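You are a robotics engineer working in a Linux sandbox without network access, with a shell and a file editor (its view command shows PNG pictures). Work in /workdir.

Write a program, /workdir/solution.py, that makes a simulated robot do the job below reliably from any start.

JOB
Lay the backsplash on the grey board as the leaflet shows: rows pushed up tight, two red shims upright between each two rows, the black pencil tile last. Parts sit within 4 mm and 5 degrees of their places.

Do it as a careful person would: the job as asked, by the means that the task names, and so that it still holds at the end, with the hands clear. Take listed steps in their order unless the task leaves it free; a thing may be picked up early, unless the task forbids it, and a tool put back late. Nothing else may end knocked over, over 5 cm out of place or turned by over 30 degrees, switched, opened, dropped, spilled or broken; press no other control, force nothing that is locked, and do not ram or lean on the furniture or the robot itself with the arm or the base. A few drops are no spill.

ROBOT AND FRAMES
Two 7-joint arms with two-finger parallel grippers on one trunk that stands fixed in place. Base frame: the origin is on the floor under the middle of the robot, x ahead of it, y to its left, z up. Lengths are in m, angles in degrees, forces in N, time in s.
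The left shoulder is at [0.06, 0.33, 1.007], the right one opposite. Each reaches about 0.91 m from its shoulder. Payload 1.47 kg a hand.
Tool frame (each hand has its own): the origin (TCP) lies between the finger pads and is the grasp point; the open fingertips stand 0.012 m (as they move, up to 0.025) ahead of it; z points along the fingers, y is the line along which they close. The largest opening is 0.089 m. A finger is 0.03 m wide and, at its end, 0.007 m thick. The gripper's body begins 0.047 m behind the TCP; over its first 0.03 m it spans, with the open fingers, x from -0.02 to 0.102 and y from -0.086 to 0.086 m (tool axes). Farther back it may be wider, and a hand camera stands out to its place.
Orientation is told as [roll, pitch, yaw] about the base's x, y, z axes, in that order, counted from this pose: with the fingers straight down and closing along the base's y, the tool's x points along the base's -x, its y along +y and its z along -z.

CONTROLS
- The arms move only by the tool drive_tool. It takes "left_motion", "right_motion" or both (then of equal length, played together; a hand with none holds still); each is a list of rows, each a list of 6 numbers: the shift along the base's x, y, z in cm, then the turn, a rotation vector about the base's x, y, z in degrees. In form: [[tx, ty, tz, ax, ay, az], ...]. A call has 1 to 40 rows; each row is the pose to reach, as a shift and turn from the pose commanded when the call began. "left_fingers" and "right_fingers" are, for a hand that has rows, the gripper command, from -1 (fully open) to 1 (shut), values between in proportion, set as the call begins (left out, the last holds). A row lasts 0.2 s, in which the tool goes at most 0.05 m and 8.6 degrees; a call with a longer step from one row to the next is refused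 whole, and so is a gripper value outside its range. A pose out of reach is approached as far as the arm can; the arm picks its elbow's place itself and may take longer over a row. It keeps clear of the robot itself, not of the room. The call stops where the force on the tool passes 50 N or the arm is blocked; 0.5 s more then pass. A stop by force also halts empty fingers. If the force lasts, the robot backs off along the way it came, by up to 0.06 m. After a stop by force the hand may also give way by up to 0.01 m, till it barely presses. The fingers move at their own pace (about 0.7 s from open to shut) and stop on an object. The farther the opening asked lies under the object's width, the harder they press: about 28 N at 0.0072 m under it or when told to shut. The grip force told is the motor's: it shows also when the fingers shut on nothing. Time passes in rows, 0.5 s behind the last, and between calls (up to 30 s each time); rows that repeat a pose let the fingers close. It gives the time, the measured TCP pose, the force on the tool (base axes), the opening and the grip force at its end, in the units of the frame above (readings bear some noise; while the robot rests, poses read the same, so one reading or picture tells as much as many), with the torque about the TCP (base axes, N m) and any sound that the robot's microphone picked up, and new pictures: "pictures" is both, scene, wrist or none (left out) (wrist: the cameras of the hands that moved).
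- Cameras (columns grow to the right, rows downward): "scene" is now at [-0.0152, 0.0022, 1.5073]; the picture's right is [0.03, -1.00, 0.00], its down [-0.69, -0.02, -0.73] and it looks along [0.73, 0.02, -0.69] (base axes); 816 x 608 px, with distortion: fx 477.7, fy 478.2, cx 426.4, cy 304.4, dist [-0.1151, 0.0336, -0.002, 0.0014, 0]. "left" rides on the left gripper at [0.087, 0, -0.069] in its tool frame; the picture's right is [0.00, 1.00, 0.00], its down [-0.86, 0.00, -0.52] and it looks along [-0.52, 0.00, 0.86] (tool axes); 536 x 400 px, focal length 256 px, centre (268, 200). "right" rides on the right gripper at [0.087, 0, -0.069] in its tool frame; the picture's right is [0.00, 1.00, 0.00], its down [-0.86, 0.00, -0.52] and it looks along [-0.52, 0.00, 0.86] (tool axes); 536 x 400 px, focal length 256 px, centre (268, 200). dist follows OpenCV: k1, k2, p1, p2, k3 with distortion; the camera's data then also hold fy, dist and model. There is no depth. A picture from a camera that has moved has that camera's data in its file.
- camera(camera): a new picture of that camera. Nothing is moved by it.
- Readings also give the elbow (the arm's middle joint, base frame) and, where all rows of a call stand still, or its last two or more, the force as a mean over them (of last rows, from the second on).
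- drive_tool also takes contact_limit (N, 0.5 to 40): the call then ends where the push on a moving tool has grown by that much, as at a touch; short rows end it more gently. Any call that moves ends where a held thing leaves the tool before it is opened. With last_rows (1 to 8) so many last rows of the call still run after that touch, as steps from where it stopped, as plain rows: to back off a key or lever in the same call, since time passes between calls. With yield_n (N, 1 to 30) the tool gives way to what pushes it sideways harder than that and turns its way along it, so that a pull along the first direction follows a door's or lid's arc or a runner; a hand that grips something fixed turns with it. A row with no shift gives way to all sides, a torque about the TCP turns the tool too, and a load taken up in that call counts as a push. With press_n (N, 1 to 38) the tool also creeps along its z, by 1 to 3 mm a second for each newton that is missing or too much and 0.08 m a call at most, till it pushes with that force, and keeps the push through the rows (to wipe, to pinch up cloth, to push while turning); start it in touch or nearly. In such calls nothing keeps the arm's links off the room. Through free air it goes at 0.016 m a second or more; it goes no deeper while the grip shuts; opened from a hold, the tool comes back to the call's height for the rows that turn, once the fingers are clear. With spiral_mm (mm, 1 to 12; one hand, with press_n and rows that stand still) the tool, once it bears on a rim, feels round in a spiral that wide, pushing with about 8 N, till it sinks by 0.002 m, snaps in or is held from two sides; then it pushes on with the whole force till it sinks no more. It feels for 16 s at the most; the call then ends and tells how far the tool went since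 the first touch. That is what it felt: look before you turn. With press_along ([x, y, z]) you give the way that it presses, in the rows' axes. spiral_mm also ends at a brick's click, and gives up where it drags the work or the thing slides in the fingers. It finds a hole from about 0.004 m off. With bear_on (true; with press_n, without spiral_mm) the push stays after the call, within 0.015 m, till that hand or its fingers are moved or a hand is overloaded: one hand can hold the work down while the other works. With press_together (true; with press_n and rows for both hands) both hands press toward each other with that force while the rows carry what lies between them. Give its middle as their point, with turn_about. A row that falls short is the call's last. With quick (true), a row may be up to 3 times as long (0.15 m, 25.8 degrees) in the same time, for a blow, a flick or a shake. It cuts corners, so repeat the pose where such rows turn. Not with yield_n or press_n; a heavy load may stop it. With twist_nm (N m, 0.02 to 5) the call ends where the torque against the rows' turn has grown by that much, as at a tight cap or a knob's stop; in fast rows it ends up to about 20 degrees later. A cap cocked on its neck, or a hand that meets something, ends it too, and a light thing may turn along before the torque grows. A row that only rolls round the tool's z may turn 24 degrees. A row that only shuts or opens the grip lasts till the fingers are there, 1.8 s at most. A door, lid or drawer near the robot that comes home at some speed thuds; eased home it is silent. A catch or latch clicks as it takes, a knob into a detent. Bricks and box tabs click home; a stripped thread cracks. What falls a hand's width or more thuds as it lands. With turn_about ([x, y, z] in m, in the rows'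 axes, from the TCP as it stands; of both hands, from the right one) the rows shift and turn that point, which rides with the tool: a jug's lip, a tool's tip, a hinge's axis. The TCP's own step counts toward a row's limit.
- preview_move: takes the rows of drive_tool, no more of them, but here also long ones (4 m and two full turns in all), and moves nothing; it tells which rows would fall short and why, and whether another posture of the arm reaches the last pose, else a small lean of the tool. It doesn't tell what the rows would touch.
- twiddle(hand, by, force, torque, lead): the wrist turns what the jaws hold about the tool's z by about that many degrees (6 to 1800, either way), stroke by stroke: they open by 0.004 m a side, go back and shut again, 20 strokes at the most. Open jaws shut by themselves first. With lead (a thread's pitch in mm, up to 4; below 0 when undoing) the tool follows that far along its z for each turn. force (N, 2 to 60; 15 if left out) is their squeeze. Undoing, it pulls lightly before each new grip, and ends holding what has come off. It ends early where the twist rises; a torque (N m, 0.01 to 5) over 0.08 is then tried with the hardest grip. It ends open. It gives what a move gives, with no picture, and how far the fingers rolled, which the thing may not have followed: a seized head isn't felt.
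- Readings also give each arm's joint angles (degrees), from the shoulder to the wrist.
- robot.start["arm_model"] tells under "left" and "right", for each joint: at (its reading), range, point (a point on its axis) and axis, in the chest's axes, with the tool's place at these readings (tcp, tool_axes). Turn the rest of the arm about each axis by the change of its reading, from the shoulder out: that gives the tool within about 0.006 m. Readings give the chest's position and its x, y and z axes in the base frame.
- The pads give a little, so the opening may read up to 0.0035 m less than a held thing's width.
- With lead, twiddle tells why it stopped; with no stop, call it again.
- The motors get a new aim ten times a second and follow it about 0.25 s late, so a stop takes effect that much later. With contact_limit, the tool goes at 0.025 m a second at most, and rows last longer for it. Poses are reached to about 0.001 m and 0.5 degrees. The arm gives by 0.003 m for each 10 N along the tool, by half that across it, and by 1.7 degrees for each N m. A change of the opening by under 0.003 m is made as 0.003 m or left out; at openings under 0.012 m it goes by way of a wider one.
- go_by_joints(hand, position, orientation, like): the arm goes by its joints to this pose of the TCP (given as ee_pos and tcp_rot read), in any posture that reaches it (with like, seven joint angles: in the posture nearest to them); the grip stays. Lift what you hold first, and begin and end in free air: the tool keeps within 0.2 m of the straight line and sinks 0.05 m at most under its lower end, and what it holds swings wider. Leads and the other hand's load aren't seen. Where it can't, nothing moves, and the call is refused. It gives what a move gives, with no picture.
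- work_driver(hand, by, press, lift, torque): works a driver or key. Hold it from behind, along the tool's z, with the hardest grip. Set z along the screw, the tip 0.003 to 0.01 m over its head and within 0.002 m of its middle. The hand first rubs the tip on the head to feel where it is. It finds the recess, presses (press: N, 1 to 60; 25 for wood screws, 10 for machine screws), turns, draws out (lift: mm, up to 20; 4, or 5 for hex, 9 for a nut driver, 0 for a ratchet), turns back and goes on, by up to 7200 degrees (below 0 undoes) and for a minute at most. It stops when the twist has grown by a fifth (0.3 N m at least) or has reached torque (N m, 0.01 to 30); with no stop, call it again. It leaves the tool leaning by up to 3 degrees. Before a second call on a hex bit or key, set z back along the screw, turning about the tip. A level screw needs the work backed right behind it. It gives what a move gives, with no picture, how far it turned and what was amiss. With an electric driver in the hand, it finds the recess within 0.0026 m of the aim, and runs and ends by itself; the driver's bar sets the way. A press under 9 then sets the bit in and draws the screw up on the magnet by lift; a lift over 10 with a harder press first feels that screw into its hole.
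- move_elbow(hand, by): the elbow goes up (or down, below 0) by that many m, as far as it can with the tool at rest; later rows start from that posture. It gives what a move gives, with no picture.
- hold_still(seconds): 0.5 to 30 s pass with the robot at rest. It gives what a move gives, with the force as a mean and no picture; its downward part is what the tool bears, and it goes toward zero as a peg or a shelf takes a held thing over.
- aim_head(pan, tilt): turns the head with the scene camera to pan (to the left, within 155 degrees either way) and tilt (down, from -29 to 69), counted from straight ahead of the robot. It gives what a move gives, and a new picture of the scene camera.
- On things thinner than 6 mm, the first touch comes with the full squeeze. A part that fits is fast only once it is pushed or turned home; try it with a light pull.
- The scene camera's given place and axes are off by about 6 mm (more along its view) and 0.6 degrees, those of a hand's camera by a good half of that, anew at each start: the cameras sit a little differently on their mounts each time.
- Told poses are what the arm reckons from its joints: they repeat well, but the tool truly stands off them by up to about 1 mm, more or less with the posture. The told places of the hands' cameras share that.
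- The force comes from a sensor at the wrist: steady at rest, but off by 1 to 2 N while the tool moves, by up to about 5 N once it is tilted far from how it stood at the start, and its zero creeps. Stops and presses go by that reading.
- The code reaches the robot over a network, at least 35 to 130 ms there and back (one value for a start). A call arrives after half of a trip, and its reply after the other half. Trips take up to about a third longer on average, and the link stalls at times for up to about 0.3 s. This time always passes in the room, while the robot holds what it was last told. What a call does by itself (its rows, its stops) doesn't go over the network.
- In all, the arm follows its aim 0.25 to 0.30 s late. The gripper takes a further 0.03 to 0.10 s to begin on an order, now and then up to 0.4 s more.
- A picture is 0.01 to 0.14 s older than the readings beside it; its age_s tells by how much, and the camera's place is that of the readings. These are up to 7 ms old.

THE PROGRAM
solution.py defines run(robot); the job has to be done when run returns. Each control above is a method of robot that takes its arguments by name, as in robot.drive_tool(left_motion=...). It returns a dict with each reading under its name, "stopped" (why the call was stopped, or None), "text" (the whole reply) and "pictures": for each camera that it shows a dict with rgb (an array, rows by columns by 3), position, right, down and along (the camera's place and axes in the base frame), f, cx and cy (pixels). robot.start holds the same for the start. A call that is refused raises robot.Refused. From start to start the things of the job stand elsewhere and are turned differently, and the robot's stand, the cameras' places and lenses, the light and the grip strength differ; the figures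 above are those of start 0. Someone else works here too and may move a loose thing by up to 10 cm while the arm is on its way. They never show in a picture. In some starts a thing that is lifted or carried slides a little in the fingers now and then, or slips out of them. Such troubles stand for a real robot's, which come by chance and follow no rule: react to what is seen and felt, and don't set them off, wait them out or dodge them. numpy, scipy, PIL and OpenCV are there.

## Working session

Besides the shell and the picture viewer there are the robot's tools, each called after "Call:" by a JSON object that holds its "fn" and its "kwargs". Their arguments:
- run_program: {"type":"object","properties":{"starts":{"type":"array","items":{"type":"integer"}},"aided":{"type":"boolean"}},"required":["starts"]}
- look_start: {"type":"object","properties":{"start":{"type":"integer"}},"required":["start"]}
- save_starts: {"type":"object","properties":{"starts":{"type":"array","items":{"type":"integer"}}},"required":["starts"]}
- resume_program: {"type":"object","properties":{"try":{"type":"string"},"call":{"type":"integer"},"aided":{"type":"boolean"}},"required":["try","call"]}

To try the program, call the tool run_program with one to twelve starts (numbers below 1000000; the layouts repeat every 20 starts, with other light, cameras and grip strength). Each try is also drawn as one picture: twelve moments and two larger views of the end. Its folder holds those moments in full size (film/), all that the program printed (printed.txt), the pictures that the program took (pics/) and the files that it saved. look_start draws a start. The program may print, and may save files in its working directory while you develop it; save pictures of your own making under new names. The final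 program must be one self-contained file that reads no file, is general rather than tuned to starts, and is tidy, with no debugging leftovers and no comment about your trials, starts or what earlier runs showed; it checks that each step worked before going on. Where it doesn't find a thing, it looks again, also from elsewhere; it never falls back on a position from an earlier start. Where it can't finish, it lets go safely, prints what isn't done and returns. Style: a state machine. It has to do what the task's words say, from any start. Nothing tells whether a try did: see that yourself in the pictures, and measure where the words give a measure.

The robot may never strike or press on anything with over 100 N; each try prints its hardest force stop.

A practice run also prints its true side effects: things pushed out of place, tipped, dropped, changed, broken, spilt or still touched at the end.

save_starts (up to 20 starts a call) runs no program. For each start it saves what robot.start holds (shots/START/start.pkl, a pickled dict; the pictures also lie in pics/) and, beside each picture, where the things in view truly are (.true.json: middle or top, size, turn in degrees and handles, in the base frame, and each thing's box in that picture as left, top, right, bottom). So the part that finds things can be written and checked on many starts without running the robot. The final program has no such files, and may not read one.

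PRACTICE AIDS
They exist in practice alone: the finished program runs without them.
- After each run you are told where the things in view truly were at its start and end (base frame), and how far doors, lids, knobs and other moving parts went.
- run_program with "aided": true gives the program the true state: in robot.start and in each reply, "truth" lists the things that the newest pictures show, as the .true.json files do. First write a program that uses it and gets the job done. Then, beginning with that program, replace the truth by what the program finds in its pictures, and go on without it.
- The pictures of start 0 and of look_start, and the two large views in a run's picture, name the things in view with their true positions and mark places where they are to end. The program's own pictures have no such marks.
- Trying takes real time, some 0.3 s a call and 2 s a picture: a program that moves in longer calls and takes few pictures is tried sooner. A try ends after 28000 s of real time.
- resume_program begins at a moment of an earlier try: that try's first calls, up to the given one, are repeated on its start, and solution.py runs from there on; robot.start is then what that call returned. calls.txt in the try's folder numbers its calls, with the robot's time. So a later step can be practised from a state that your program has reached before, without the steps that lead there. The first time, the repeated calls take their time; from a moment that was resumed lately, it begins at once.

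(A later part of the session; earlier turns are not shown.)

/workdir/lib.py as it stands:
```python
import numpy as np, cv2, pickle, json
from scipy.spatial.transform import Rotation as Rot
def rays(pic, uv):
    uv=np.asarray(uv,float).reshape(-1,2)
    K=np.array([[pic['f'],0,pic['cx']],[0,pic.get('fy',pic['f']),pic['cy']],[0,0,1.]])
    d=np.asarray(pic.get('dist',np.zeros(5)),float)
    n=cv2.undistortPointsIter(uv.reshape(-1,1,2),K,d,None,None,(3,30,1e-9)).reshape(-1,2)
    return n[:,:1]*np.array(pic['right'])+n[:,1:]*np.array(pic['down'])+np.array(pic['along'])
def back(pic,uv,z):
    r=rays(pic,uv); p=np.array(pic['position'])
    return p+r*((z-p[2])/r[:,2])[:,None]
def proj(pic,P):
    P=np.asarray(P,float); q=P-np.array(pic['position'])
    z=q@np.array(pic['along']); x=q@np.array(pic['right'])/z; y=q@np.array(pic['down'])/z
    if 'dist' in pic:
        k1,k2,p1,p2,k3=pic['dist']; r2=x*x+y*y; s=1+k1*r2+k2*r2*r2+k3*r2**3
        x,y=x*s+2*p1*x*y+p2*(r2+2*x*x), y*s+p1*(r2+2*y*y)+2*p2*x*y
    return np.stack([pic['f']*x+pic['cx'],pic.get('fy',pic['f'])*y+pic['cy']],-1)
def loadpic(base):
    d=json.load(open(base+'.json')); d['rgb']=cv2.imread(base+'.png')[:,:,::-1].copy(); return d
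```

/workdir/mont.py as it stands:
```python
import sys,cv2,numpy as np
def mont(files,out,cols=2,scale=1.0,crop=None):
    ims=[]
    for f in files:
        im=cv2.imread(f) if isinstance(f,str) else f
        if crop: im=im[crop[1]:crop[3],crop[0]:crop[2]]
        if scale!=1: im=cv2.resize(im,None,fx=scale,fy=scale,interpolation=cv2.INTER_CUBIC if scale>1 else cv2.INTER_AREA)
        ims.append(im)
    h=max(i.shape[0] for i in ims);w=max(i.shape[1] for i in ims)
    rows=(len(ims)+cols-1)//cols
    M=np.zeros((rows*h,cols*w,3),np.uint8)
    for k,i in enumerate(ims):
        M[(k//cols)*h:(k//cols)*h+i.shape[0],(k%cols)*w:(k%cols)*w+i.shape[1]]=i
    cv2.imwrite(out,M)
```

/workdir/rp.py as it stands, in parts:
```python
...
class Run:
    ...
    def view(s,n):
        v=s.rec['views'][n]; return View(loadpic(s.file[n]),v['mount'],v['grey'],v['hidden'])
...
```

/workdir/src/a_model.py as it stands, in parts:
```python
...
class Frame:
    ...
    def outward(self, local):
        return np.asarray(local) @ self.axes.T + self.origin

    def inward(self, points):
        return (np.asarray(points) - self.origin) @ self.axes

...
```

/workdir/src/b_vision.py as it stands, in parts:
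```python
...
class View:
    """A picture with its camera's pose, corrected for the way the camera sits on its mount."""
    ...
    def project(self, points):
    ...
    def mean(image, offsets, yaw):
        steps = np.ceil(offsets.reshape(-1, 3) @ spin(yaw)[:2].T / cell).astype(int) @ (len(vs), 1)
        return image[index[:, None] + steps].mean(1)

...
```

```bash
cd /workdir && cat src/e_job.py; cat rp.py
```

```text
# -------------------------------------------------------------------------------------------------------- job

CARRY_HEIGHT = 0.052          # of a carried part's underside above the board, which clears the standing shims
TILTS = (0, 10, 20, 28)
GOOD_MATCH = 0.7
SETBACKS_ALLOWED = 2

Grip = namedtuple("Grip", "cost arm pose room")


class State(Enum):
    FIND_BOARD = auto()
    CALIBRATE = auto()
    SURVEY = auto()
    CHOOSE = auto()
    APPROACH = auto()
    FREE = auto()
    GRIP = auto()
    CARRY = auto()
    SET_DOWN = auto()
    INSPECT = auto()
    PUSH = auto()
    CHECK = auto()
    RECOVER = auto()
    FINISH = auto()
    DONE = auto()


class Job:
    """The state machine: each state has a method of its name, which returns the next state."""

    def __init__(self, robot):
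        self.robot = robot
        self.arms = [Arm(robot, "left"), Arm(robot, "right")]
        self.head_mount, self.head_grey, self.head_view = np.zeros(6), None, None
        self.bench = None
        self.arm = self.slot = self.part = self.plan = self.held = None
        self.rows_checked = self.setbacks = self.looks = self.checks = 0

    def run(self):
        state = State.FIND_BOARD
        while state is not State.DONE:
            try:
                state = getattr(self, state.name.lower())()
            except (Setback, self.robot.Refused) as setback:
                print(f"Setback in {state.name}: {setback}")
                self.setbacks += 1
                state = State.DONE if state is State.FINISH else State.RECOVER

    # -- getting to know the bench

    def find_board(self):
        for arm in self.arms:
            arm.home()
        base = Frame(np.zeros(3), np.eye(3))
        for pan, tilt in ((0, 55), (20, 45), (-20, 45), (0, 65)):
            view = View(self.robot.aim_head(pan=pan, tilt=tilt)["pictures"]["scene"])
            view.grey = view.mean_logs(lattice(np.arange(0.35, 0.75, 0.01), np.arange(-0.45, 0.45, 0.01), BOARD_HEIGHT))
            for found in search(view, BOARD, base, (0.3, 0.8), (-0.35, 0.35), BOARD_HEIGHT - BOARD.size[2], 0.004):
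                board = Frame(found.origin, spin(wrap(found.yaw, 90)))
                board.origin = board.outward((-BOARD.size[0] / 2, 0, BOARD.size[2] / 2))
                if len(self.screws_in(view, board, 0.012)) >= 4:
                    self.bench, self.head_view = Bench(board), view
                    self.head_grey = self.grey_card(view)
                    return State.CALIBRATE
        print("The board was not found.")
        return State.FINISH

    @staticmethod
    def screws_in(view, board, radius):
        found = [(screw, find_screw(view, board.outward(screw), radius)) for screw in SCREWS]
        return [(screw, pixel) for screw, pixel in found if pixel is not None]

    def grey_card(self, view):
        return view.mean_logs(self.bench.board.outward(lattice(np.linspace(0.03, 0.25, 12), np.linspace(-0.11, 0.11, 12))))

    def calibrate(self):
        """Feel the board's height, then fit its place and the three cameras' mounts to the screws seen."""
        board, heights = self.bench.board, []
        sightings = [(2, self.head_view, self.screws_in(self.head_view, board, 0.012))]
        for index, arm in enumerate(self.arms):
            self.take(arm)
            for u, v, h, heading, tilt in ((0.11, 0.0, 0.19, 0, 20), (0.13, 0.0, 0.18, -90, 15),
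                                           (0.13, 0.06, 0.09, -90, 0), (0.07, 0.09, 0.08, 0, 0)):
                pose = pose_at(board.outward((u, v * arm.sign, h)), board.yaw + heading * arm.sign, tilt)
                view = arm.glide(pose, opening=0.0, look=True)
                sightings.append((index, view, self.screws_in(view, board, 0.028)))
                if arm.grey is None:
                    arm.grey = self.grey_card(view)
            arm.glide(at_height(arm.pose, board.origin[2] + hang(0, 0) + 0.012))
            if not arm.feel(raised(arm.pose, -0.03), limit=3.5):
                raise Setback("the board was not felt")
            heights.append(arm.tool.origin[2] - hang(0, 0))

        def board_of(values):
            return Frame(np.append(board.origin[:2] + values[:2], np.mean(heights)), spin(board.yaw + np.degrees(values[2])))

        def misses(values):
            mounts, placed, result = values[3:].reshape(3, 6), board_of(values), []
            for index, view, screws in sightings:
                view.remount(mounts[index])
                result += [view.project(placed.outward(screw)) - pixel for screw, pixel in screws]
            return np.concatenate(result)

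        doubt = np.concatenate([[1, 1, 1], np.tile([0.004] * 3 + [0.007] * 3, 2), [0.007] * 3 + [0.011] * 3])
        values = np.zeros(len(doubt))
        for softness in (5.0, 0.4):
            values = least_squares(lambda x: np.append(misses(x), 0.3 * x / doubt), values,
                                   loss="soft_l1", f_scale=softness, x_scale=0.001).x
        if len(misses(values)) < 40 or np.median(abs(misses(values))) > 0.7:
            raise Setback("the cameras do not agree on the board")
        self.bench.board = board_of(values)
        self.arms[0].mount, self.arms[1].mount, self.head_mount = values[3:].reshape(3, 6)
        return State.SURVEY

    def survey(self):
        """Find the loose parts with the head camera."""
        for arm in self.arms:
            arm.rest()
        view = View(self.robot.camera(camera="scene")["pictures"]["scene"], self.head_mount, self.head_grey)
        self.bench.loose = self.tiles_in(view, SPAN_U, SPAN_V) + self.shims_in(view)
        return State.CHOOSE

    def tiles_in(self, view, span_u, span_v, kinds=TILES + (PENCIL,)):
        """The tiles in a view, apart from those that are laid."""
        bench, found = self.bench, []
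        candidates = [part for kind in kinds for part in search(view, kind, bench.board, span_u, span_v, bench.table)]
        for part in sorted(candidates, key=lambda part: -part.match):
            if sum(other.kind is part.kind for other in found) == sum(slot.kind is part.kind for slot in bench.slots):
                continue
            if part.match < 0.45 or any(other.distance(part.origin) < 0 or part.distance(other.origin) < 0 for other in found):
                continue
            z = bench.floor(part.origin) + part.half[2]
            part = refine([view], replace(part, origin=view.along_ray(part.origin, z)), reach=0.005)
            if part.match > GOOD_MATCH:
                found.append(part)
        return [part for part in found if not any(
            laid.kind.colour == part.kind.colour and laid.distance(part.origin) < 0 for laid in bench.laid)]

    def shims_in(self, view):
        """The shims that stand in the racks."""
        bench, shims = self.bench, []
        for sign in (-1, 1):
            span_v = sorted((sign * 0.2, sign * 0.45))
            found = []
            for point in red_patches(view, bench.board, (0.26, 0.34), span_v, bench.table + 0.033):
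                shim = Part(np.append(point[:2], bench.table + 0.024), bench.board.axes, SHIM)
                found.append(refine([view], shim, (0.01, 0.01, 0, 0, 0, 0), 0.005, above=bench.table + 0.027))
            if len(found) == 3 and len(bench.racks) < 2:
                u, v, _ = bench.board.inward(np.mean([shim.origin for shim in found], 0))
                bench.racks.append(bench.block(u, v, 0.028, 0.164, 0.011))
            shims += found
        return shims

    # -- deciding what comes next

    def choose(self):
        bench = self.bench
        if self.rows_checked == len(bench.rows):
            return State.FINISH
        slots = [slot for row in bench.rows[:self.rows_checked + 1] for slot in row]
        empty = [slot for slot in slots if not slot.part]
        if empty:
            return self.choose_part(empty)
        slack = [slot for slot in slots if slot.kind is not SHIM and not slot.tight]
        if slack:
            self.slot = min(slack, key=lambda slot: (slot.row, not slot.backed, self.arm is not self.pusher(slot)[0]))
            return State.PUSH
        return State.CHECK

    def choose_part(self, empty):
        """Take the easiest part for one of the empty slots whose turn it is."""
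        turn = min((slot.row, slot.kind is SHIM) for slot in empty)
        options = []
        for slot in empty:
            if (slot.row, slot.kind is SHIM) == turn:
                grips = [(self.best_grip(part, slot), part) for part in self.bench.loose if part.kind is slot.kind]
                grips = [(grip, part) for grip, part in grips if grip]
                if not grips:
                    raise Setback(f"no {slot.kind.name} is in sight and in reach")
                grip, part = min(grips, key=lambda option: option[0].cost)
                options.append(((not slot.at_end, grip.room < LEAST_ROOM, grip.arm is not self.arm), slot, part, grip))
        _, self.slot, self.part, self.plan = min(options, key=lambda option: option[0])
        return State.APPROACH

    def reachable(self, arm, pose, lift=0.06):
        return all(arm.stretch(p) < LONGEST_STRETCH and self.bench.clear_of_leaflet(p) for p in (pose, raised(pose, lift)))

    def grips(self, part):
        """Ways to take a part across its width: (heading, offset along it, height of the fingertips, room)."""
        height = part.top - {SHIM: 0.018, PENCIL: 0.0125}.get(part.kind, 0.0085)
        offsets = (0, -0.01, 0.01, -0.02, 0.02, -0.028, 0.028) if part.kind.size == FULL else (0,)
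        for turn in range(0, 180, part.kind.turn):
            heading = wrap(part.yaw + turn, 180)
            for offset in offsets:
                yield heading, offset, height, self.bench.room(part, heading, offset, height)

    def best_grip(self, part, slot):
        """The best way for either arm to take a part such that it also reaches the slot, or None."""
        options, target = [], self.bench.target(slot, slot.slack)
        for heading, offset, height, room in self.grips(part):
            for arm in self.arms:
                for tilt in TILTS:
                    z = height + hang(part.kind.size[1], tilt)
                    pick = at_height(pose_at(part.origin + spin(heading)[:, 0] * offset, heading, tilt), z)
                    turned = self.bench.board.yaw - slot.yaw * arm.sign
                    place = pose_at(target.origin + spin(turned)[:, 0] * offset + (z - part.origin[2]) * UP, turned, tilt)
                    if self.reachable(arm, pick) and self.reachable(arm, place):
                        cost = (100 * (room < LEAST_ROOM) + 500 * (AMPLE_ROOM - room) + 100 * abs(offset) + 0.1 * tilt
                                + 0.02 * abs(heading) + 10 * np.linalg.norm(part.origin - target.origin)
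                                - 20 * min(0, arm.sign * self.bench.board.inward(part.origin)[1]))
                        options.append(Grip(cost, arm, pick, room))
                        break
        return min(options, key=lambda grip: grip.cost, default=None)

    # -- fetching a part

    def take(self, arm):
        """Give the bench to one arm."""
        for other in self.arms:
            if other is not arm:
                other.rest()
        self.arm = arm

    def hover(self, pose, opening, look=False):
        """Bring the empty hand above a pose, passing over all that stands on the bench."""
        arm, clear = self.arm, self.bench.board.origin[2] + CARRY_HEIGHT
        above = at_height(pose, max(clear + hang(0.018, pose[4]), pose[2] + 0.05))
        if arm.pose[2] < clear + hang(0.018, arm.pose[4]) - 0.004:
            arm.glide(at_height(arm.pose, clear + hang(0.018, arm.pose[4])))
        return arm.glide(above, opening=opening, look=look)

    def measure(self, view, part):
        """A resting part's pose, fitted to a view."""
        if part.kind is SHIM:
            return refine([view], part, (0.01, 0.01, 0, 0, 0, 5), above=part.top - 0.018)
        return refine([view], part)

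    def approach(self):
        """Look at the chosen part from close by, for it may have been moved since it was last seen."""
        bench, arm = self.bench, self.plan.arm
        self.take(arm)
        view = self.hover(self.plan.pose, min(self.part.kind.size[1] + 0.03, WIDEST), look=True)
        seen = self.measure(view, self.part)
        if seen.match < GOOD_MATCH:
            raise Setback(f"the {seen.kind.name} is not where it was")
        bench.loose.remove(self.part)
        for index, other in enumerate(bench.loose):
            if other.kind is not SHIM and other.distance(seen.origin) < 0.1:
                near = refine([view], other, (0.003, 0.003, 0, 0, 0, 2), 0.004)
                bench.loose[index] = near if near.match > 0.85 else other
        bench.loose.append(seen)
        self.part, self.plan = seen, self.best_grip(seen, self.slot)
        if not self.plan or self.plan.arm is not arm:
            return State.CHOOSE
        return State.GRIP if self.plan.room >= LEAST_ROOM else State.FREE

    def free(self):
        """Draw a part that lies too close to its neighbours to where the fingers fit beside it."""
        bench, part = self.bench, self.part
        bottom = part.origin[2] - part.half[2]
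        rim = part.outward(lattice(np.linspace(-1, 1, 21) * part.half[0], np.linspace(-1, 1, 7) * part.half[1]))
        least = min(bench.clearance(rim, bottom + 0.007, part).min() - 0.001, 0.003)
        bench.loose.remove(part)
        options = []
        for angle in np.arange(0, 360, 30):
            for length in np.arange(0.005, 0.061, 0.005):
                shift = spin(part.yaw + angle)[:, 0] * length
                if bench.clearance(rim + shift, bottom + 0.007, part).min() < least or (
                        bench.board.inward(part.origin + shift)[0] < min(bench.board.inward(part.origin)[0], 0.0)):
                    break
                room = max(room for *_, room in self.grips(replace(part, origin=part.origin + shift)))
                options.append((min(room, LEAST_ROOM + 0.005) - length / 20, room, shift))
        bench.loose.append(part)
        _, room, shift = max(options, key=lambda option: option[0], default=(0, 0, 0))
        if room < LEAST_ROOM:
            raise Setback(f"there is no room to free the {part.kind.name}")
        self.drag(part, shift)
        self.plan = self.best_grip(part, self.slot)
        return State.APPROACH if self.plan else State.CHOOSE

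    def drag(self, part, shift):
        """Press the shut fingers lightly on a part's top and draw it along."""
        arm, heading = self.arm, wrap(part.yaw, max(part.kind.turn, 90))
        for tilt in TILTS:
            lead = fingertip(0) * np.sin(np.radians(tilt)) - FINGER_WIDTH / 2 * np.cos(np.radians(tilt)) * (tilt > 0)
            pose = at_height(pose_at(part.origin - spin(heading)[:, 0] * lead, heading, tilt), part.top + hang(0, tilt))
            if self.reachable(arm, pose):
                break
        self.hover(pose, 0.0)
        arm.glide(raised(pose, 0.005))
        if not arm.feel(raised(pose, -0.004)):
            raise Setback(f"the {part.kind.name} was not felt")
        overshoot = 1 + 0.001 / np.linalg.norm(shift)
        arm.creep(arm.pose + pose_at(shift * overshoot, 0), arm.pose + pose_at(shift * overshoot, 0), step=0.0015,
                  press_n=3 if part.kind is PENCIL else 5, press_along=[0, 0, -1])
        arm.glide(raised(arm.pose, 0.02))
        part.origin = part.origin + shift

    def grip(self):
        arm, part, pose, width = self.arm, self.part, self.plan.pose, self.part.kind.size[1]
        above = at_height(pose, part.top + 0.004 + hang(width, pose[4]))
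        arm.glide(at_height(pose, arm.pose[2]), above, opening=width + self.plan.room - FINGER_THICKNESS)
        if arm.feel(pose, pose, step=0.0025, limit=4.0) and arm.pose[2] > pose[2] + 0.003:
            raise Setback(f"the fingers met something beside the {part.kind.name}")
        arm.set_fingers(0.0)
        if abs(arm.opening - width + 0.001) > 0.003:
            raise Setback(f"the fingers missed the {part.kind.name}")
        tool = arm.tool
        self.held = Part(tool.inward(part.origin) * (1, 0, 1), tool.axes.T @ spin(pose[3]), part.kind)
        self.bench.loose.remove(part)
        return State.CARRY

    # -- laying it

    def in_hand(self):
        tool = self.arm.tool
        return Part(tool.outward(self.held.origin), tool.axes @ self.held.axes, self.held.kind)

    def pose_for(self, origin, pitch=0.0):
        """The pose that brings the held part's middle to a point, turned as its slot asks and pitched so far."""
        heading = self.bench.board.yaw - self.slot.yaw * self.arm.sign
        tilt = np.degrees(np.arctan2(self.held.axes[2, 0], self.held.axes[0, 0])) + pitch
        pose = pose_at(np.zeros(3), heading, tilt)
        return pose_at(origin - frame_of(pose).axes @ self.held.origin, heading, tilt)

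    def carry(self):
        """Carry the part round the laid rows to above its slot, and see how it sits in the fingers."""
        arm, board = self.arm, self.bench.board
        above = self.pose_for(self.bench.target(self.slot, self.slot.slack).origin + CARRY_HEIGHT * UP)
        route = [at_height(arm.pose, max(above[2], arm.pose[2] + 0.02)), above]
        behind = board.inward(above[:3])[0] - board.inward(arm.pose[:3])[0]
        if self.slot.kind is PENCIL:
            route.insert(1, pose_at(route[0][:3], *above[3:]))
        elif self.slot.row and behind > 0.03:
            route.insert(1, pose_at(route[0][:3] + board.axes[:, 0] * behind, *(route[0][3:] + above[3:]) / 2))
        view = arm.glide(*route, look=True)
        if abs(arm.opening - self.held.kind.size[1] + 0.001) > 0.003:
            raise Setback(f"the {self.held.kind.name} left the fingers")
        seen = refine([view], self.in_hand(), (0.01, 0.001, 0.003, 0.5, 5, 1), 0.01)
        if seen.match > 0.6:
            tool = arm.tool
            self.held = Part(tool.inward(seen.origin) * (1, 0, 1), tool.axes.T @ seen.axes, seen.kind)
        return State.SET_DOWN

    def set_down(self):
        arm, slot, board = self.arm, self.slot, self.bench.board
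        origin = self.bench.target(slot, slot.slack).origin
        if slot.kind is PENCIL:
            pose = self.thread_pencil(origin)
        else:
            low, high = self.bench.lane(slot)
            entry, pose = (self.pose_for(origin + board.axes[:, 1] * (np.clip(slot.v, low + margin, high - margin) - slot.v))
                           for margin in np.minimum((0.004, 0.0008), (high - low) / 2))
            arm.glide(at_height(entry, arm.pose[2]), raised(entry, 0.015))
            if arm.feel(raised(entry, 0.003), step=0.002):
                raise Setback(f"the {slot.kind.name} met something above its place")
            if not np.allclose(entry, pose) and arm.feel(raised(pose, 0.003)):
                pose = at_height(arm.pose + (entry - pose) * 0.3, pose[2])
        if not arm.feel(raised(pose, 0.002), raised(pose, -0.004)):
            raise Setback(f"the {slot.kind.name} did not come to rest")
        slot.part, slot.tight = self.bench.target(slot, slot.slack), False
        arm.set_fingers(arm.opening + (0.009 if slot.kind is SHIM else 0.0045))
        self.held = None
        return State.INSPECT

    def thread_pencil(self, origin):
        """The pencil tile just fits: dip one end, feel for the batten with it, then level the tile about that end."""
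        arm, dip = self.arm, 5.0
        way = self.bench.board.axes[:, 1] * -arm.sign

        def dipped(pitch, shift, height):
            rise = np.sin(np.radians(pitch)) * PENCIL.size[0] / 2
            return self.pose_for(origin + way * shift + (rise + height) * UP, -pitch)

        arm.glide(dipped(dip, -0.012, 0.02))
        if arm.feel(dipped(dip, -0.012, 0.004), step=0.002) or not arm.feel(dipped(dip, 0.012, 0.004), limit=2.5):
            raise Setback("the pencil tile did not find the batten")
        shift = (arm.pose - dipped(dip, 0, 0.004))[:3] @ way - 0.0006
        if arm.feel(dipped(dip, shift, 0.004), dipped(0, shift, 0.004), step=0.002):
            raise Setback("the pencil tile does not go between the battens")
        return dipped(0, shift, 0.0)

    def inspect(self):
        """Rise from the part and see where it has come to lie."""
        arm, slot = self.arm, self.slot
        view = arm.glide(raised(arm.pose, 0.012), raised(arm.pose, 0.06), look=True)
        if slot.kind is SHIM:
            seen = max((refine([view], replace(slot.part, axes=slot.part.axes @ Rotation.from_euler("y", lean, degrees=True).as_matrix(),
                                                origin=slot.part.origin + slot.part.axes[:, 0] * 0.015 * np.sin(np.radians(lean))),
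                               (0.002, 0.005, 0.001, 3, 10, 5), above=self.bench.board.origin[2] + 0.014)
                        for lean in (-25, 0, 25)), key=lambda part: part.match)
        else:
            seen = refine([view], slot.part)
        if seen.match > 0.5:
            slot.part = seen
        return State.CHOOSE

    # -- pushing a row up tight

    def pusher(self, slot):
        """The arm, its pose at the touch with the part where it is to end, and the opening for the push."""
        board, target = self.bench.board, self.bench.target(slot)
        opening = min(slot.kind.size[0] - 0.024, 0.07)
        for tilt in TILTS:
            sine, cosine = np.sin(np.radians(tilt)), np.cos(np.radians(tilt))
            lead = FINGER_WIDTH / 2 * cosine + (0.0065 / cosine - fingertip(opening)) * sine
            pose = pose_at(board.outward((slot.u + target.half[1] + lead, slot.v, 0.003 + hang(opening, tilt))), board.yaw, tilt)
            start = pose + pose_at(board.axes[:, 0] * (slot.slack + 0.006), 0)
            for arm in sorted(self.arms, key=lambda arm: arm.stretch(start)):
                if self.reachable(arm, start):
                    return arm, pose, opening
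        raise Setback(f"the {slot} is out of reach for the push")

    def push(self):
        """Push a part toward the near batten with the edges of both fingers, which also squares it."""
        slot, way = self.slot, pose_at(self.bench.board.axes[:, 0], 0)
        arm, pose, opening = self.pusher(slot)
        self.take(arm)
        start = pose + way * (max(self.bench.error(slot)[0], 0) + 0.005)
        self.hover(start, opening)
        arm.glide(raised(start, 0.015))
        if arm.feel(start, step=0.003, limit=4.0):
            raise Setback(f"the fingers met something behind the {slot}")
        goal = pose - way * 0.005 * slot.backed
        arm.feel(goal, goal, limit=5.0 if slot.backed else 3.5)
        left = (arm.tool.origin - pose[:3]) @ way[:3]
        slot.part, slot.tight = self.bench.target(slot, max(left, 0)), True
        arm.glide(arm.pose + way * 0.004, raised(arm.pose + way * 0.004, 0.052))
        return State.CHOOSE

    def check(self):
        """Measure all that is laid, from above."""
        bench, board = self.bench, self.bench.board
        pose = pose_at(board.outward((0.085, 0.0, 0.15)), board.yaw, 20)
        self.take(self.arm if self.reachable(self.arm, pose, 0) else min(self.arms, key=lambda arm: arm.stretch(pose)))
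        view = self.arm.glide(pose, opening=0.0, look=True)
        for slot in bench.slots:
            if slot.part:
                if slot.kind is SHIM:
                    seen = refine([view], bench.target(slot), (0.001, 0.005, 0, 3, 5, 2), 0.006, board.origin[2] + 0.013)
                else:
                    seen = refine([view], slot.part, reach=0.003)
                slot.part = seen
        self.rows_checked += 1
        return State.CHOOSE

    # -- trouble and the end

    def recover(self):
        if self.setbacks > SETBACKS_ALLOWED:
            return State.FINISH
        arm = self.arm
        if arm:
            if self.held and abs(arm.opening - self.held.kind.size[1] + 0.001) < 0.003:
                z = self.plan.pose[2] + 0.065
                arm.glide(at_height(arm.pose, z), at_height(self.plan.pose, z), raised(self.plan.pose, 0.012))
                arm.feel(raised(self.plan.pose, -0.003))
            if arm.opening < 0.06:
                arm.set_fingers(arm.opening + 0.005)
            self.held = None
            arm.glide(raised(arm.pose, 0.05))
        return State.SURVEY if self.head_mount.any() else State.FIND_BOARD

    def finish(self):
        for arm in self.arms:
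            arm.rest()
        missing = [str(slot) for slot in self.bench.slots if not slot.part] if self.bench else ["everything"]
        print("Not done: " + "; ".join(missing) if missing else "The backsplash is laid.")
        return State.DONE


def run(robot):
    Job(robot).run()
"""replay helpers: R=Run('runs/008_start2'); R.view(n); R.fits"""
import glob,pickle,json,sys,time
exec(''.join(open(f).read() for f in sorted(glob.glob('/workdir/src/[a-y]_*.py'))))
from lib import loadpic
from mont import mont
np.set_printoptions(precision=4,suppress=True,linewidth=190)
KINDS={k.name:k for k in TILES+(PENCIL,SHIM)}
class Run:
    def __init__(s,d):
        if not d.startswith('runs'): d=glob.glob(f'/workdir/runs/{int(d):03d}_*')[0]
        s.d=d; s.rec=pickle.load(open(d+'/rec.pkl','rb')); s.fits=s.rec['fits']; s.board=Frame(*s.rec['board'])
        files=[f[:-5] for f in sorted(glob.glob(d+'/pics/*.json'),key=lambda f:int(f.split('/')[-1].split('_')[0])) if 'true' not in f and '/000_' not in f]
        pos=[np.array(json.load(open(f+'.json'))['position']) for f in files]; s.file={}; k=0
        for n,v in s.rec['views'].items():
            j=k
            while j<len(files) and np.linalg.norm(pos[j]-v['pos'])>2e-4: j+=1
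            if j<len(files): s.file[n]=files[j]; k=j+1
    def view(s,n):
        v=s.rec['views'][n]; return View(loadpic(s.file[n]),v['mount'],v['grey'],v['hidden'])
    def img(s,n):
        im=cv2.imread(s.file[n]+'.png'); cv2.putText(im,str(n),(5,20),0,0.7,(0,255,255),2); return im
    def part(s,f): return Part(f['origin'],f['axes'],KINDS[f['kind']])
    def pp(s,p): return '%s %s %s m%.2f'%(p.kind.name,(s.board.inward(p.origin)*1000).round(1),Rotation.from_matrix(s.board.axes.T@p.axes).as_euler('xyz',degrees=True).round(1),p.match)
def draw(v,parts,s=2,above=-9,mask=False):
    im=v.picture['rgb'][...,::-1].copy()
    if mask: im[v.clear<1]=im[v.clear<1]//2+np.array([60,0,60],np.uint8)
    im=cv2.resize(im,None,fx=s,fy=s,interpolation=cv2.INTER_CUBIC)
    for p in parts:
        for q in v.project(p.outward(outline(v,p,above)[0])): cv2.circle(im,tuple((q*s+(s-1)/2).round().astype(int).tolist()),1,(0,255,255),-1)
    return im
if __name__=='__main__':
    R=Run(sys.argv[1]); ns=[int(a) for a in sys.argv[2:]]
    mont([R.img(n) for n in ns],'/workdir/v/a.png',min(3,len(ns)))
```

View /workdir/start0/pics/000_scene.png

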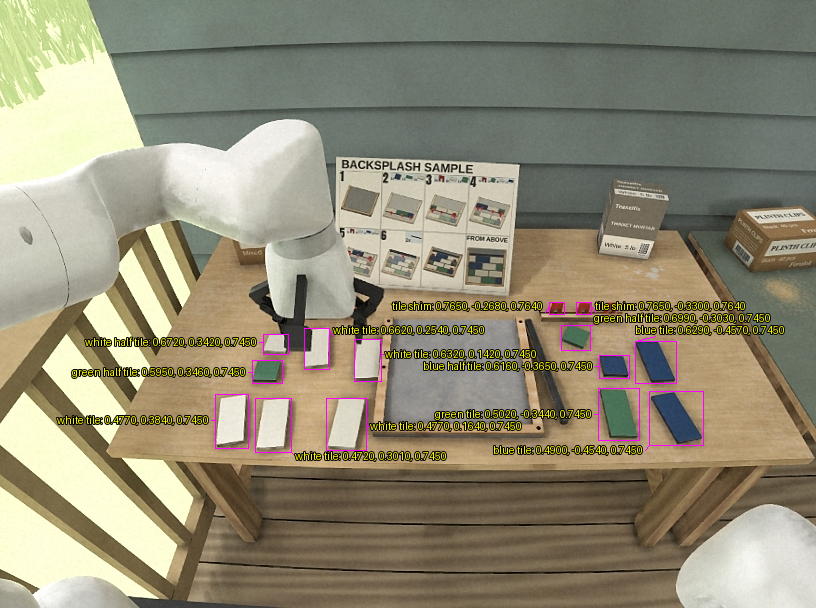

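```bash
cd /workdir && ls runs runs/009_start2 && sed -E 's/ j\[[^]]*\]//' runs/009_start2/log.txt | cut -c1-150 | sed -n '95,215p'
```

```text
runs:
002_start9
003_start2
004_start2
005_start2
006_start2
007_start2
008_start2
009_start2

runs/009_start2:
calls.txt
film
film.png
log.txt
pics
printed.txt
rec.pkl
solution.py
        TRUE green tile [  28.5 -299.7   -6. ] -2.0 tilt 0
  seen green tile uvh [  29.1 -301.1   -6. ] rpy [ 0.   0.  -2.1] m1.00 ('right', array([-1.9361,  0.    ]), 0.018)
GRIP [green tile of row 1 at -28 mm]
   #44 t119.3 drive r n5 uvh[  29.6 -300.8   25.7] rot[  0.2   0.3 178.5] F[-0.3 -0.1  0.1] w0.0612  
   #45 t121.1 drive r n6 uvh[  29.6 -300.5   14.1] rot[  0.2   0.3 178.5] F[-0.2  0.   0.1] w0.0612 contact_limit=4.0 
   #46 t122.8 drive r n4 uvh[  29.4 -301.4   14. ] rot[  0.3   0.3 178.3] F[-0.2 -0.2  1. ] w0.0500  
  held green tile uvh [  29.1 -301.5   -6. ] rpy [ 0.   0.  -2.1] m0.00 in tool [-0.5 -0.  20. ] [ 0.3 -0.3  0.2]
CARRY [green tile of row 1 at -28 mm]
   #47 t127.8 drive r n22 uvh[ 35.8 -27.7  76.7] rot[  0.    0.5 -89.6] F[-0.4  0.  -0.9] w0.0500  PIC 
        TRUE green tile [ 35.2 -27.8  57. ] 91.0 tilt 0
  held green tile uvh [ 35.8 -27.7  57.5] rpy [ 0.5  0.1 90.5] m0.00 in tool [-0.2 -0.  19.2] [ 0.5 -0.6 -0.2]
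SET_DOWN [green tile of row 1 at -28 mm]
   #48 t129.5 drive r n5 uvh[ 35.6 -27.4  38.9] rot[  0.    0.5 -89.6] F[-0.4  0.  -1. ] w0.0500  
   #49 t131.5 drive r n7 uvh[ 36.5 -27.3  27.2] rot[  0.    0.5 -89.5] F[-0.4  0.  -0.7] w0.0500 contact_limit=3.0 
   #50 t133.1 drive r n9 uvh[ 36.3 -27.1  25. ] rot[  0.    0.4 -89.6] F[-1.  -0.2  0.5] w0.0500 contact_limit=3.0 stopped in row 5 (right hand): the 
   #51 t134.8 drive r n4 uvh[ 36.2 -27.2  25.1] rot[  0.    0.9 -89.6] F[-0.5  0.   0. ] w0.0544  
INSPECT [green tile of row 1 at -28 mm]
   #52 t136.4 drive r n5 uvh[ 36.  -27.2  85. ] rot[  0.    0.9 -89.6] F[-0.3 -0.1  0. ] w0.0544  PIC 
        TRUE green tile [ 36.2 -27.8   5. ] 90.0 tilt 0
  laid green tile uvh [ 36.  -28.8   5. ] rpy [ 0.   0.  90.3] m0.98 err [11.  -1.3  0.3]
CHOOSE [green tile of row 1 at -28 mm]
PUSH [green tile of row 1 at -28 mm]
   #53 t140.8 drive r n19 uvh[ 81.1 -27.9  78.6] rot[  -0.1    0.1 -179.6] F[-0.3  0.   0. ] w0.0704  
   #54 t142.1 drive r n3 uvh[ 82.  -28.3  37.1] rot[  -0.1    0.1 -179.6] F[-0.3 -0.1  0. ] w0.0704  
   #55 t143.9 drive r n6 uvh[ 81.7 -27.2  21.9] rot[  -0.1    0.1 -179.5] F[-0.1  0.1  0.2] w0.0704 contact_limit=4.0 
   #56 t148.7 drive r n22 uvh[ 64.3 -28.1  22.1] rot[ -0.2   0.5 180. ] F[0.3 0.1 0.2] w0.0704 contact_limit=5.0 stopped in row 21 (right hand): the f
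   #57 t150.4 drive r n5 uvh[ 68.4 -27.2  73.9] rot[   0.1    0.2 -179.9] F[-0.3  0.1 -0.1] w0.0704  
  laid green tile uvh [ 25.  -27.5   5. ] rpy [ 0.  0. 90.] m0.00 err [-0.  0.  0.]
CHOOSE [green tile of row 1 at -28 mm]
PUSH [blue half tile of row 1 at -110 mm]
   #58 t151.8 drive r n4 uvh[  81.3 -110.3   78.7] rot[   0.     0.2 -179.9] F[-0.2  0.3  0. ] w0.0264  
   #59 t153.0 drive r n3 uvh[  81.4 -110.1   42.8] rot[   0.1    0.2 -179.9] F[-0.3  0.   0.1] w0.0264  
   #60 t155.1 drive r n6 uvh[  81.7 -109.7   28.3] rot[   0.     0.2 -179.9] F[-0.1  0.1  0.1] w0.0264 contact_limit=4.0 
   #61 t160.2 drive r n23 uvh[  64.  -109.9   29.4] rot[  0.    0.7 179.9] F[ 0.8  0.4 -0.2] w0.0264 contact_limit=5.0 stopped in row 23 (right hand):
   #62 t161.8 drive r n5 uvh[  68. -110.   81.] rot[  0.    0.6 180. ] F[-0.5  0.   0. ] w0.0264  
  laid blue half tile uvh [  25. -110.    5.] rpy [ 0.  0. 90.] m0.00 err [0. 0. 0.]
CHOOSE [blue half tile of row 1 at -110 mm]
PUSH [white tile of row 1 at +82 mm]
   #63 t165.9 drive r n17 uvh[ -21.8 -429.9  269.7] rot[  0.1   0.6 180. ] F[-0.4  0.1  0.1] w0.0264  
   #64 t169.7 drive l n16 uvh[82.1 82.6 77.9] rot[   0.1    0.1 -180. ] F[-0.6 -0.8  0. ] w0.0704  
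   #65 t170.9 drive l n3 uvh[82.4 82.7 36.6] rot[   0.1    0.  -180. ] F[-0.5 -0.6  0.2] w0.0704  
   #66 t172.8 drive l n6 uvh[82.4 83.  22. ] rot[   0.1    0.  -180. ] F[-0.5 -0.6  0.3] w0.0704 contact_limit=4.0 
   #67 t177.9 drive l n23 uvh[64.  82.9 22.8] rot[  0.2   0.5 180. ] F[ 0.4 -0.7 -0.6] w0.0704 contact_limit=5.0 stopped in row 23 (left hand): the fo
   #68 t179.5 drive l n5 uvh[67.4 82.5 74. ] rot[  0.2   0.4 180. ] F[-0.4 -0.7  0. ] w0.0704  
  laid white tile uvh [25.  82.5  5. ] rpy [ 0.  0. 90.] m0.00 err [-0.  0.  0.]
CHOOSE [white tile of row 1 at +82 mm]
CHECK [white tile of row 1 at +82 mm]
   #69 t181.4 drive l n6 uvh[ 84.8   0.  150.4] rot[   0.3   20.3 -179.9] F[-0.8 -0.4  0. ] w0.0000  PIC 
  check white tile uvh [24.3 82.5  5. ] rpy [ 0.   0.  89.6] m1.00 err [-0.7  0.  -0.4]
  check green tile uvh [ 25.8 -29.4   5. ] rpy [ 0.   0.  89.9] m1.00 err [ 0.8 -1.9 -0.1]
  check blue half tile uvh [  25.7 -109.7    5. ] rpy [ 0.  0. 90.] m1.00 err [0.7 0.3 0. ]
CHOOSE [white tile of row 1 at +82 mm]
APPROACH [green half tile of row 2 at +110 mm]
   #70 t185.6 drive l n16 uvh[148.2 381.2  78.4] rot[  0.2   0.3 164.4] F[-0.6 -0.6  0.2] w0.0804  PIC 
        TRUE green half tile [148.1 381.   -6. ] -16.0 tilt 0
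  seen green half tile uvh [147.9 381.6  -6. ] rpy [  0.    0.  -15.6] m1.00 ('left', array([-15.516,   0.   ]), 0.018)
GRIP [green half tile of row 2 at +110 mm]
   #71 t187.3 drive l n5 uvh[147.6 381.7  26.2] rot[  0.2   0.3 164.4] F[-0.7 -0.3  0.1] w0.0604  
   #72 t189.1 drive l n6 uvh[148.1 381.6  13.5] rot[  0.2   0.3 164.4] F[-0.6 -0.4  0.3] w0.0604 contact_limit=4.0 
   #73 t190.8 drive l n4 uvh[148.1 381.6  13.5] rot[  0.2   0.3 164.4] F[-0.7 -0.5  0.2] w0.0500  
  held green half tile uvh [147.9 381.6  -6. ] rpy [  0.    0.  -15.6] m0.00 in tool [-0.3 -0.  19.5] [ 0.2 -0.3 -0.1]
CARRY [green half tile of row 2 at +110 mm]
   #74 t195.2 drive l n19 uvh[ 86.6 109.1  76.8] rot[ 0.2  0.5 90.1] F[-0.7 -0.2 -0.4] w0.0500  PIC 
        TRUE green half tile [ 86.5 110.1  57. ] -90.0 tilt 0
  held green half tile uvh [ 86.5 109.4  58. ] rpy [ -0.    2.4 -89.9] m0.00 in tool [-0.4  0.  18.8] [ 0.2 -2.9 -0.1]
SET_DOWN [green half tile of row 2 at +110 mm]
   #75 t196.9 drive l n5 uvh[ 85.8 107.6  38.6] rot[ 0.3  3.1 90.1] F[-0.6 -0.7 -0.4] w0.0500  
   #76 t198.9 drive l n7 uvh[ 86.3 107.3  26.1] rot[ 0.3  3.1 90.1] F[-0.8 -0.6 -0.3] w0.0500 contact_limit=3.0 
   #77 t200.3 drive l n4 uvh[ 85.9 110.1  26.8] rot[ 0.3  3.1 90.1] F[-0.8 -0.9 -0.2] w0.0500 contact_limit=3.0 
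   #78 t202.1 drive l n9 uvh[ 86.2 110.3  25.6] rot[ 0.2  3.1 90.1] F[-1.  -0.5  0.5] w0.0500 contact_limit=3.0 stopped in row 6 (left hand): the forc
   #79 t203.7 drive l n4 uvh[ 86.2 110.2  25.6] rot[ 0.2  3.1 90.1] F[-0.8 -0.7  0.2] w0.0541  
INSPECT [green half tile of row 2 at +110 mm]
   #80 t205.3 drive l n5 uvh[ 85.5 110.6  85.4] rot[ 0.2  3.1 90.1] F[-0.7 -0.4  0.2] w0.0541  PIC 
        TRUE green half tile [ 85.5 110.1   5. ] -90.0 tilt 0
  laid green half tile uvh [ 86.5 110.6   5. ] rpy [ 0.   0.  89.5] m0.91 err [ 7.1  0.6 -0.5]
CHOOSE [green half tile of row 2 at +110 mm]
APPROACH [white tile of row 2 at -82 mm]
   #81 t209.5 drive l n17 uvh[ 47.6 303.   77.5] rot[  0.3   0.4 172.3] F[-1.2 -0.6  0.1] w0.0801  PIC 
        TRUE white tile [ 49.9 303.2  -6. ] -8.0 tilt 0
  seen white tile uvh [ 49.9 303.4  -6. ] rpy [ 0.   0.  -7.5] m1.00 ('left', array([-7.3751,  0.    ]), 0.018)
GRIP [white tile of row 2 at -82 mm]
   #82 t211.2 drive l n5 uvh[ 49.4 303.2  26.2] rot[  0.3   0.4 172.3] F[-0.7 -0.6  0. ] w0.0612  
   #83 t213.1 drive l n6 uvh[ 50.3 303.2  13.6] rot[  0.3   0.4 172.3] F[-0.8 -0.7  0. ] w0.0612 contact_limit=4.0 
   #84 t214.9 drive l n4 uvh[ 50.1 303.2  13.6] rot[  0.3   0.4 172.3] F[-0.4 -0.8  0.5] w0.0500  
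  held white tile uvh [ 49.9 303.1  -6. ] rpy [ 0.   0.  -7.5] m0.00 in tool [-0.4 -0.  19.6] [ 0.3 -0.4 -0.3]
CARRY [white tile of row 2 at -82 mm]
   #85 t220.7 drive l n26 uvh[ 86.4 -82.6  76.8] rot[ 0.   0.7 89.9] F[-0.7 -0.7 -1. ] w0.0500  PIC 
        TRUE white tile [ 86.  -82.9  57. ] -90.0 tilt 0
  held white tile uvh [ 86.4 -80.3  57.7] rpy [  0.4  -0.8 -90.2] m0.00 in tool [-2.5 -0.  19.1] [ 0.4  0.1 -0. ]
SET_DOWN [white tile of row 2 at -82 mm]
   #86 t222.4 drive l n5 uvh[ 85.7 -81.8  39. ] rot[ 0.   0.2 89.9] F[-0.7 -0.6 -0.9] w0.0500  
   #87 t224.4 drive l n7 uvh[ 85.9 -81.6  26.8] rot[ 0.1  0.2 89.9] F[-0.8 -0.7 -1. ] w0.0500 contact_limit=3.0 
   #88 t225.8 drive l n4 uvh[ 85.8 -83.5  27.1] rot[ 0.1  0.  90. ] F[-0.5  1.7 -1.4] w0.0500 contact_limit=3.0 
   #89 t226.8 drive l n9 uvh[ 85.8 -83.4  27. ] rot[ 0.1  0.1 90. ] F[-1.3  3.1  0.3] w0.0500 contact_limit=3.0 stopped in row 2 (left hand): the forc
   #90 t228.4 drive l n4 uvh[ 85.9 -85.5  26.9] rot[ 0.1  0.1 90. ] F[-0.9 -0.8  0.3] w0.0544  
INSPECT [white tile of row 2 at -82 mm]
   #91 t230.1 drive l n5 uvh[ 85.4 -85.7  87.3] rot[ 0.1  0.2 89.9] F[-0.8 -0.5  0.1] w0.0544  PIC 
        TRUE white tile [ 87.  -81.9   5. ] -91.0 tilt 0
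  laid white tile uvh [ 87.1 -79.2   5. ] rpy [ 0.   0.  89.3] m1.00 err [ 7.7  3.3 -0.7]
CHOOSE [white tile of row 2 at -82 mm]
APPROACH [white tile of row 2 at +28 mm]
   #92 t234.8 drive l n20 uvh[190.1 302.7  78.2] rot[   0.2    0.3 -175.8] F[-0.7 -0.7  0. ] w0.0804  PIC 
        TRUE white tile [188.9 301.9  -6. ] 4.0 tilt 0
  seen white tile uvh [188.6 301.9  -6. ] rpy [0.  0.  4.4] m1.00 ('left', array([4.4893, 0.    ]), 0.018)
GRIP [white tile of row 2 at +28 mm]
   #93 t236.5 drive l n5 uvh[188.  301.5  25.8] rot[   0.2    0.3 -175.8] F[-0.8 -0.4  0.3] w0.0615  
   #94 t238.3 drive l n6 uvh[188.7 301.4  13.4] rot[   0.2    0.3 -175.8] F[-0.8 -0.4  0.1] w0.0612 contact_limit=4.0 
   #95 t239.9 drive l n4 uvh[188.7 301.5  13.4] rot[   0.1    0.4 -175.8] F[-0.7 -0.4 -0.1] w0.0500  
  held white tile uvh [188.6 301.5  -6. ] rpy [0.  0.  4.4] m0.00 in tool [-0.2 -0.  19.4] [ 0.1 -0.4 -0.3]
CARRY [white tile of row 2 at +28 mm]
   #96 t245.2 drive l n23 uvh[85.7 27.6 76. ] rot[ 0.2  0.6 90. ] F[-0.7 -0.6 -0.7] w0.0500  PIC 
        TRUE white tile [85.3 27.1 56. ] -90.0 tilt 0
  held white tile uvh [85.6 27.2 57.7] rpy [ -0.2   0.1 -89.8] m0.00 in tool [ 0.3 -0.  18.3] [ 0.  -0.7 -0.4]
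SET_DOWN [white tile of row 2 at +28 mm]
   #97 t246.8 drive l n5 uvh[85.5 30.2 37.5] rot[ 0.3  1.1 90. ] F[-0.8 -0.7 -0.8] w0.0500  
   #98 t248.9 drive l n7 uvh[86.4 29.3 26.2] rot[ 0.3  1.1 90. ] F[-0.9 -0.4 -1. ] w0.0500 contact_limit=3.0 
   #99 t249.9 drive l n2 uvh[86.5 27.3 26.4] rot[ 0.2  1.1 90. ] F[-0.7 -0.5 -0.9] w0.0500 contact_limit=3.0 
   #100 t251.3 drive l n9 uvh[86.3 27.3 25.2] rot[ 0.2  1.1 90. ] F[-0.8 -1.   0.1] w0.0500 contact_limit=3.0 stopped in row 4 (left hand): the force 
   #101 t253.4 drive l n4 uvh[86.2 28.  25.1] rot[ 0.2  1.  90. ] F[-0.9 -0.5  0.1] w0.0544  
INSPECT [white tile of row 2 at +28 mm]
   #102 t255.0 drive l n5 uvh[85.7 27.9 85.3] rot[ 0.2  1.  90. ] F[-0.7 -0.3 -0.1] w0.0544  PIC 
```

```bash
cd /workdir && cat leaf.py; ls -t v | head -40; cat kin.py | head -60
```

```text
from lib import *
from mont import mont
ims=[]
for i in range(20):
    s=pickle.load(open(f'shots/{i}/start.pkl','rb'))
    t=[x for x in json.load(open(f'shots/{i}/pics/000_scene.true.json'))['things'] if 'shim' in x['name']]
    rx=t[0]['centre'][0]; yc=min(x['centre'][1] for x in t)+0.29
    row=[]
    for c in ('scene','right'):
        p=s['pictures'][c]
        a,b=np.meshgrid(np.arange(60,-280,-1.6)*1e-3,np.arange(150,-10,-1.6)*1e-3)
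        P=np.stack([rx+0.055+b*0.5,yc+a,0.74+b*0.866],-1)
        uv=proj(p,P).astype(np.float32); row.append(cv2.remap(p['rgb'],uv[...,0],uv[...,1],cv2.INTER_CUBIC)[:,:,::-1])
    ims.append(np.vstack(row))
mont(ims,'v/a.png',5,1.5)
a.png
b.png
m4.png
m3.png
m2.png
m1.png
m0.png
import numpy as np,pickle
from scipy.spatial.transform import Rotation as Rot
np.set_printoptions(precision=4,suppress=True,linewidth=160)
s=pickle.load(open('shots/0/start.pkl','rb'))
def fk(h,q):
    m=s['arm_model'][h]; R=np.eye(3);t=np.zeros(3); P=[];A=[]
    for p,a,q0,qi in zip(m['point'],m['axis'],m['at'],q):
        p=np.array(p);a=np.array(a)/np.linalg.norm(a)
        P.append(R@p+t);A.append(R@a)
        Ri=Rot.from_rotvec(a*np.radians(qi-q0)).as_matrix()
        t=t+R@(p-Ri@p);R=R@Ri
    c=np.array(s['chest position'])
    return R@np.array(m['tcp'])+t+c, R@np.array(m['tool_axes']).T, np.array(P)+c,np.array(A)
if __name__=='__main__':
    for h in ('left','right'):
        p,R,P,A=fk(h,[0]*7); print(h,p,'\n',R,'\n',P,'\n',A)
    for j4 in (0,10,20,30,40,50,60):
        p,R,P,A=fk('right',[0,0,0,j4,0,0,0]); print(j4,np.linalg.norm(P[5]-P[1]))
```

```bash
cd /workdir && cat > t_leaf.py <<'E'
from rp import *
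R=Run('9')
print(list(R.file.keys()))
best=[]
for n in R.file:
    v=R.view(n)
    a,b=np.meshgrid(np.arange(200,-200,-0.35)*1e-3,np.arange(290,-10,-0.35)*1e-3)
    P=R.board.outward(np.stack([0.35+b*0.5,a,-0.011+b*0.866],-1))
    uv=v.project(P[::20,::20]); 
    h,w=v.picture['rgb'].shape[:2]
    ok=(uv[...,0]>0)&(uv[...,0]<w)&(uv[...,1]>0)&(uv[...,1]<h)
    best.append((ok.mean()*v.picture['f']**2/np.linalg.norm(P.mean((0,1))-v.camera.origin)**2,n))
best.sort(reverse=True); print(best[:6])
ims=[]
for _,n in best[:2]:
    v=R.view(n); uv=v.project(P).astype(np.float32)
    ims.append(cv2.remap(v.picture['rgb'],uv[...,0],uv[...,1],cv2.INTER_CUBIC)[:,:,::-1])
cv2.imwrite('v/a.png',ims[0])
E
python3 t_leaf.py
```

```text
[3, 4, 5, 6, 7, 11, 12, 13, 14, 18, 19, 23, 29, 31, 35, 41, 43, 47, 52, 69, 70, 74, 80, 81, 85, 91, 92, 96, 102, 103, 107, 112, 114, 118, 123, 140, 142, 146, 152, 153, 157, 163, 165, 169, 174, 175, 179, 184, 186, 190, 195, 213, 215, 219, 225, 226, 233, 237, 243, 245, 249, 255, 256, 260, 265, 267, 271, 276, 294, 296, 300, 301, 305, 306]
[(np.float64(173861.3497913253), 3), (np.float64(173370.96398302141), 305), (np.float64(173370.96398302141), 300), (np.float64(173370.96398302141), 18), (np.float64(150469.02486210392), 255), (np.float64(144877.0915789003), 5)]
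```

View /workdir/v/a.png

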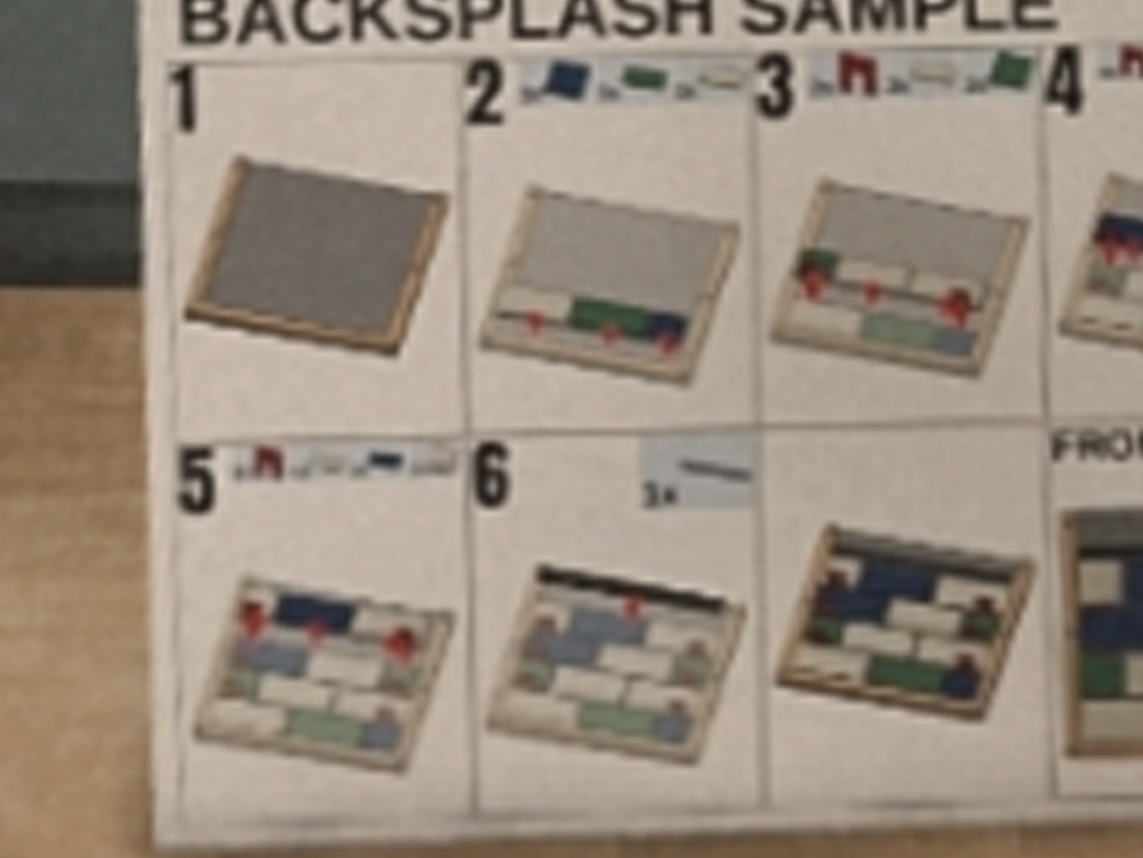

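```bash
cd /workdir && cat > t_leaf.py <<'E'
from rp import *
from lib import loadpic
R=Run('9')
a,b=np.meshgrid(np.arange(-85,-200,-0.12)*1e-3,np.arange(130,-10,-0.12)*1e-3)
P=R.board.outward(np.stack([0.35+b*0.5,a,-0.011+b*0.866],-1))
best=[]
for f in glob.glob('runs/00[3-9]*/pics/*.json'):
    if 'true' in f: continue
    j=json.load(open(f)); 
    j['rgb']=np.zeros((8,8,3),np.uint8)
    v=View(j); uv=v.project(P[::40,::40]); w,h=(816,608) if 'scene' in f else (536,400)
    ok=(uv[...,0]>0)&(uv[...,0]<w)&(uv[...,1]>0)&(uv[...,1]<h)&(v.camera.inward(P[::40,::40])[...,2]>0.03)
    area=cv2.contourArea(np.array([uv[0,0],uv[0,-1],uv[-1,-1],uv[-1,0]],np.float32))
    if ok.mean()>0.9: best.append((area,f))
best.sort(reverse=True); print(best[:6])
ims=[]
for _,f in best[:2]:
    v=View(loadpic(f[:-5])); uv=v.project(P).astype(np.float32)
    ims.append(cv2.remap(v.picture['rgb'],uv[...,0],uv[...,1],cv2.INTER_CUBIC)[:,:,::-1])
cv2.imwrite('v/a.png',cv2.resize(np.hstack(ims),None,fx=0.7,fy=0.7))
E
python3 t_leaf.py
```

```text
[(31875.503746180177, 'runs/003_start2/pics/005_right.json'), (30965.5479278028, 'runs/003_start2/pics/006_right.json'), (28016.79375177389, 'runs/003_start2/pics/015_right.json'), (10272.03450535296, 'runs/003_start2/pics/012_right.json'), (8498.302913638647, 'runs/004_start2/pics/088_right.json'), (6548.371618716279, 'runs/003_start2/pics/003_right.json')]
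```

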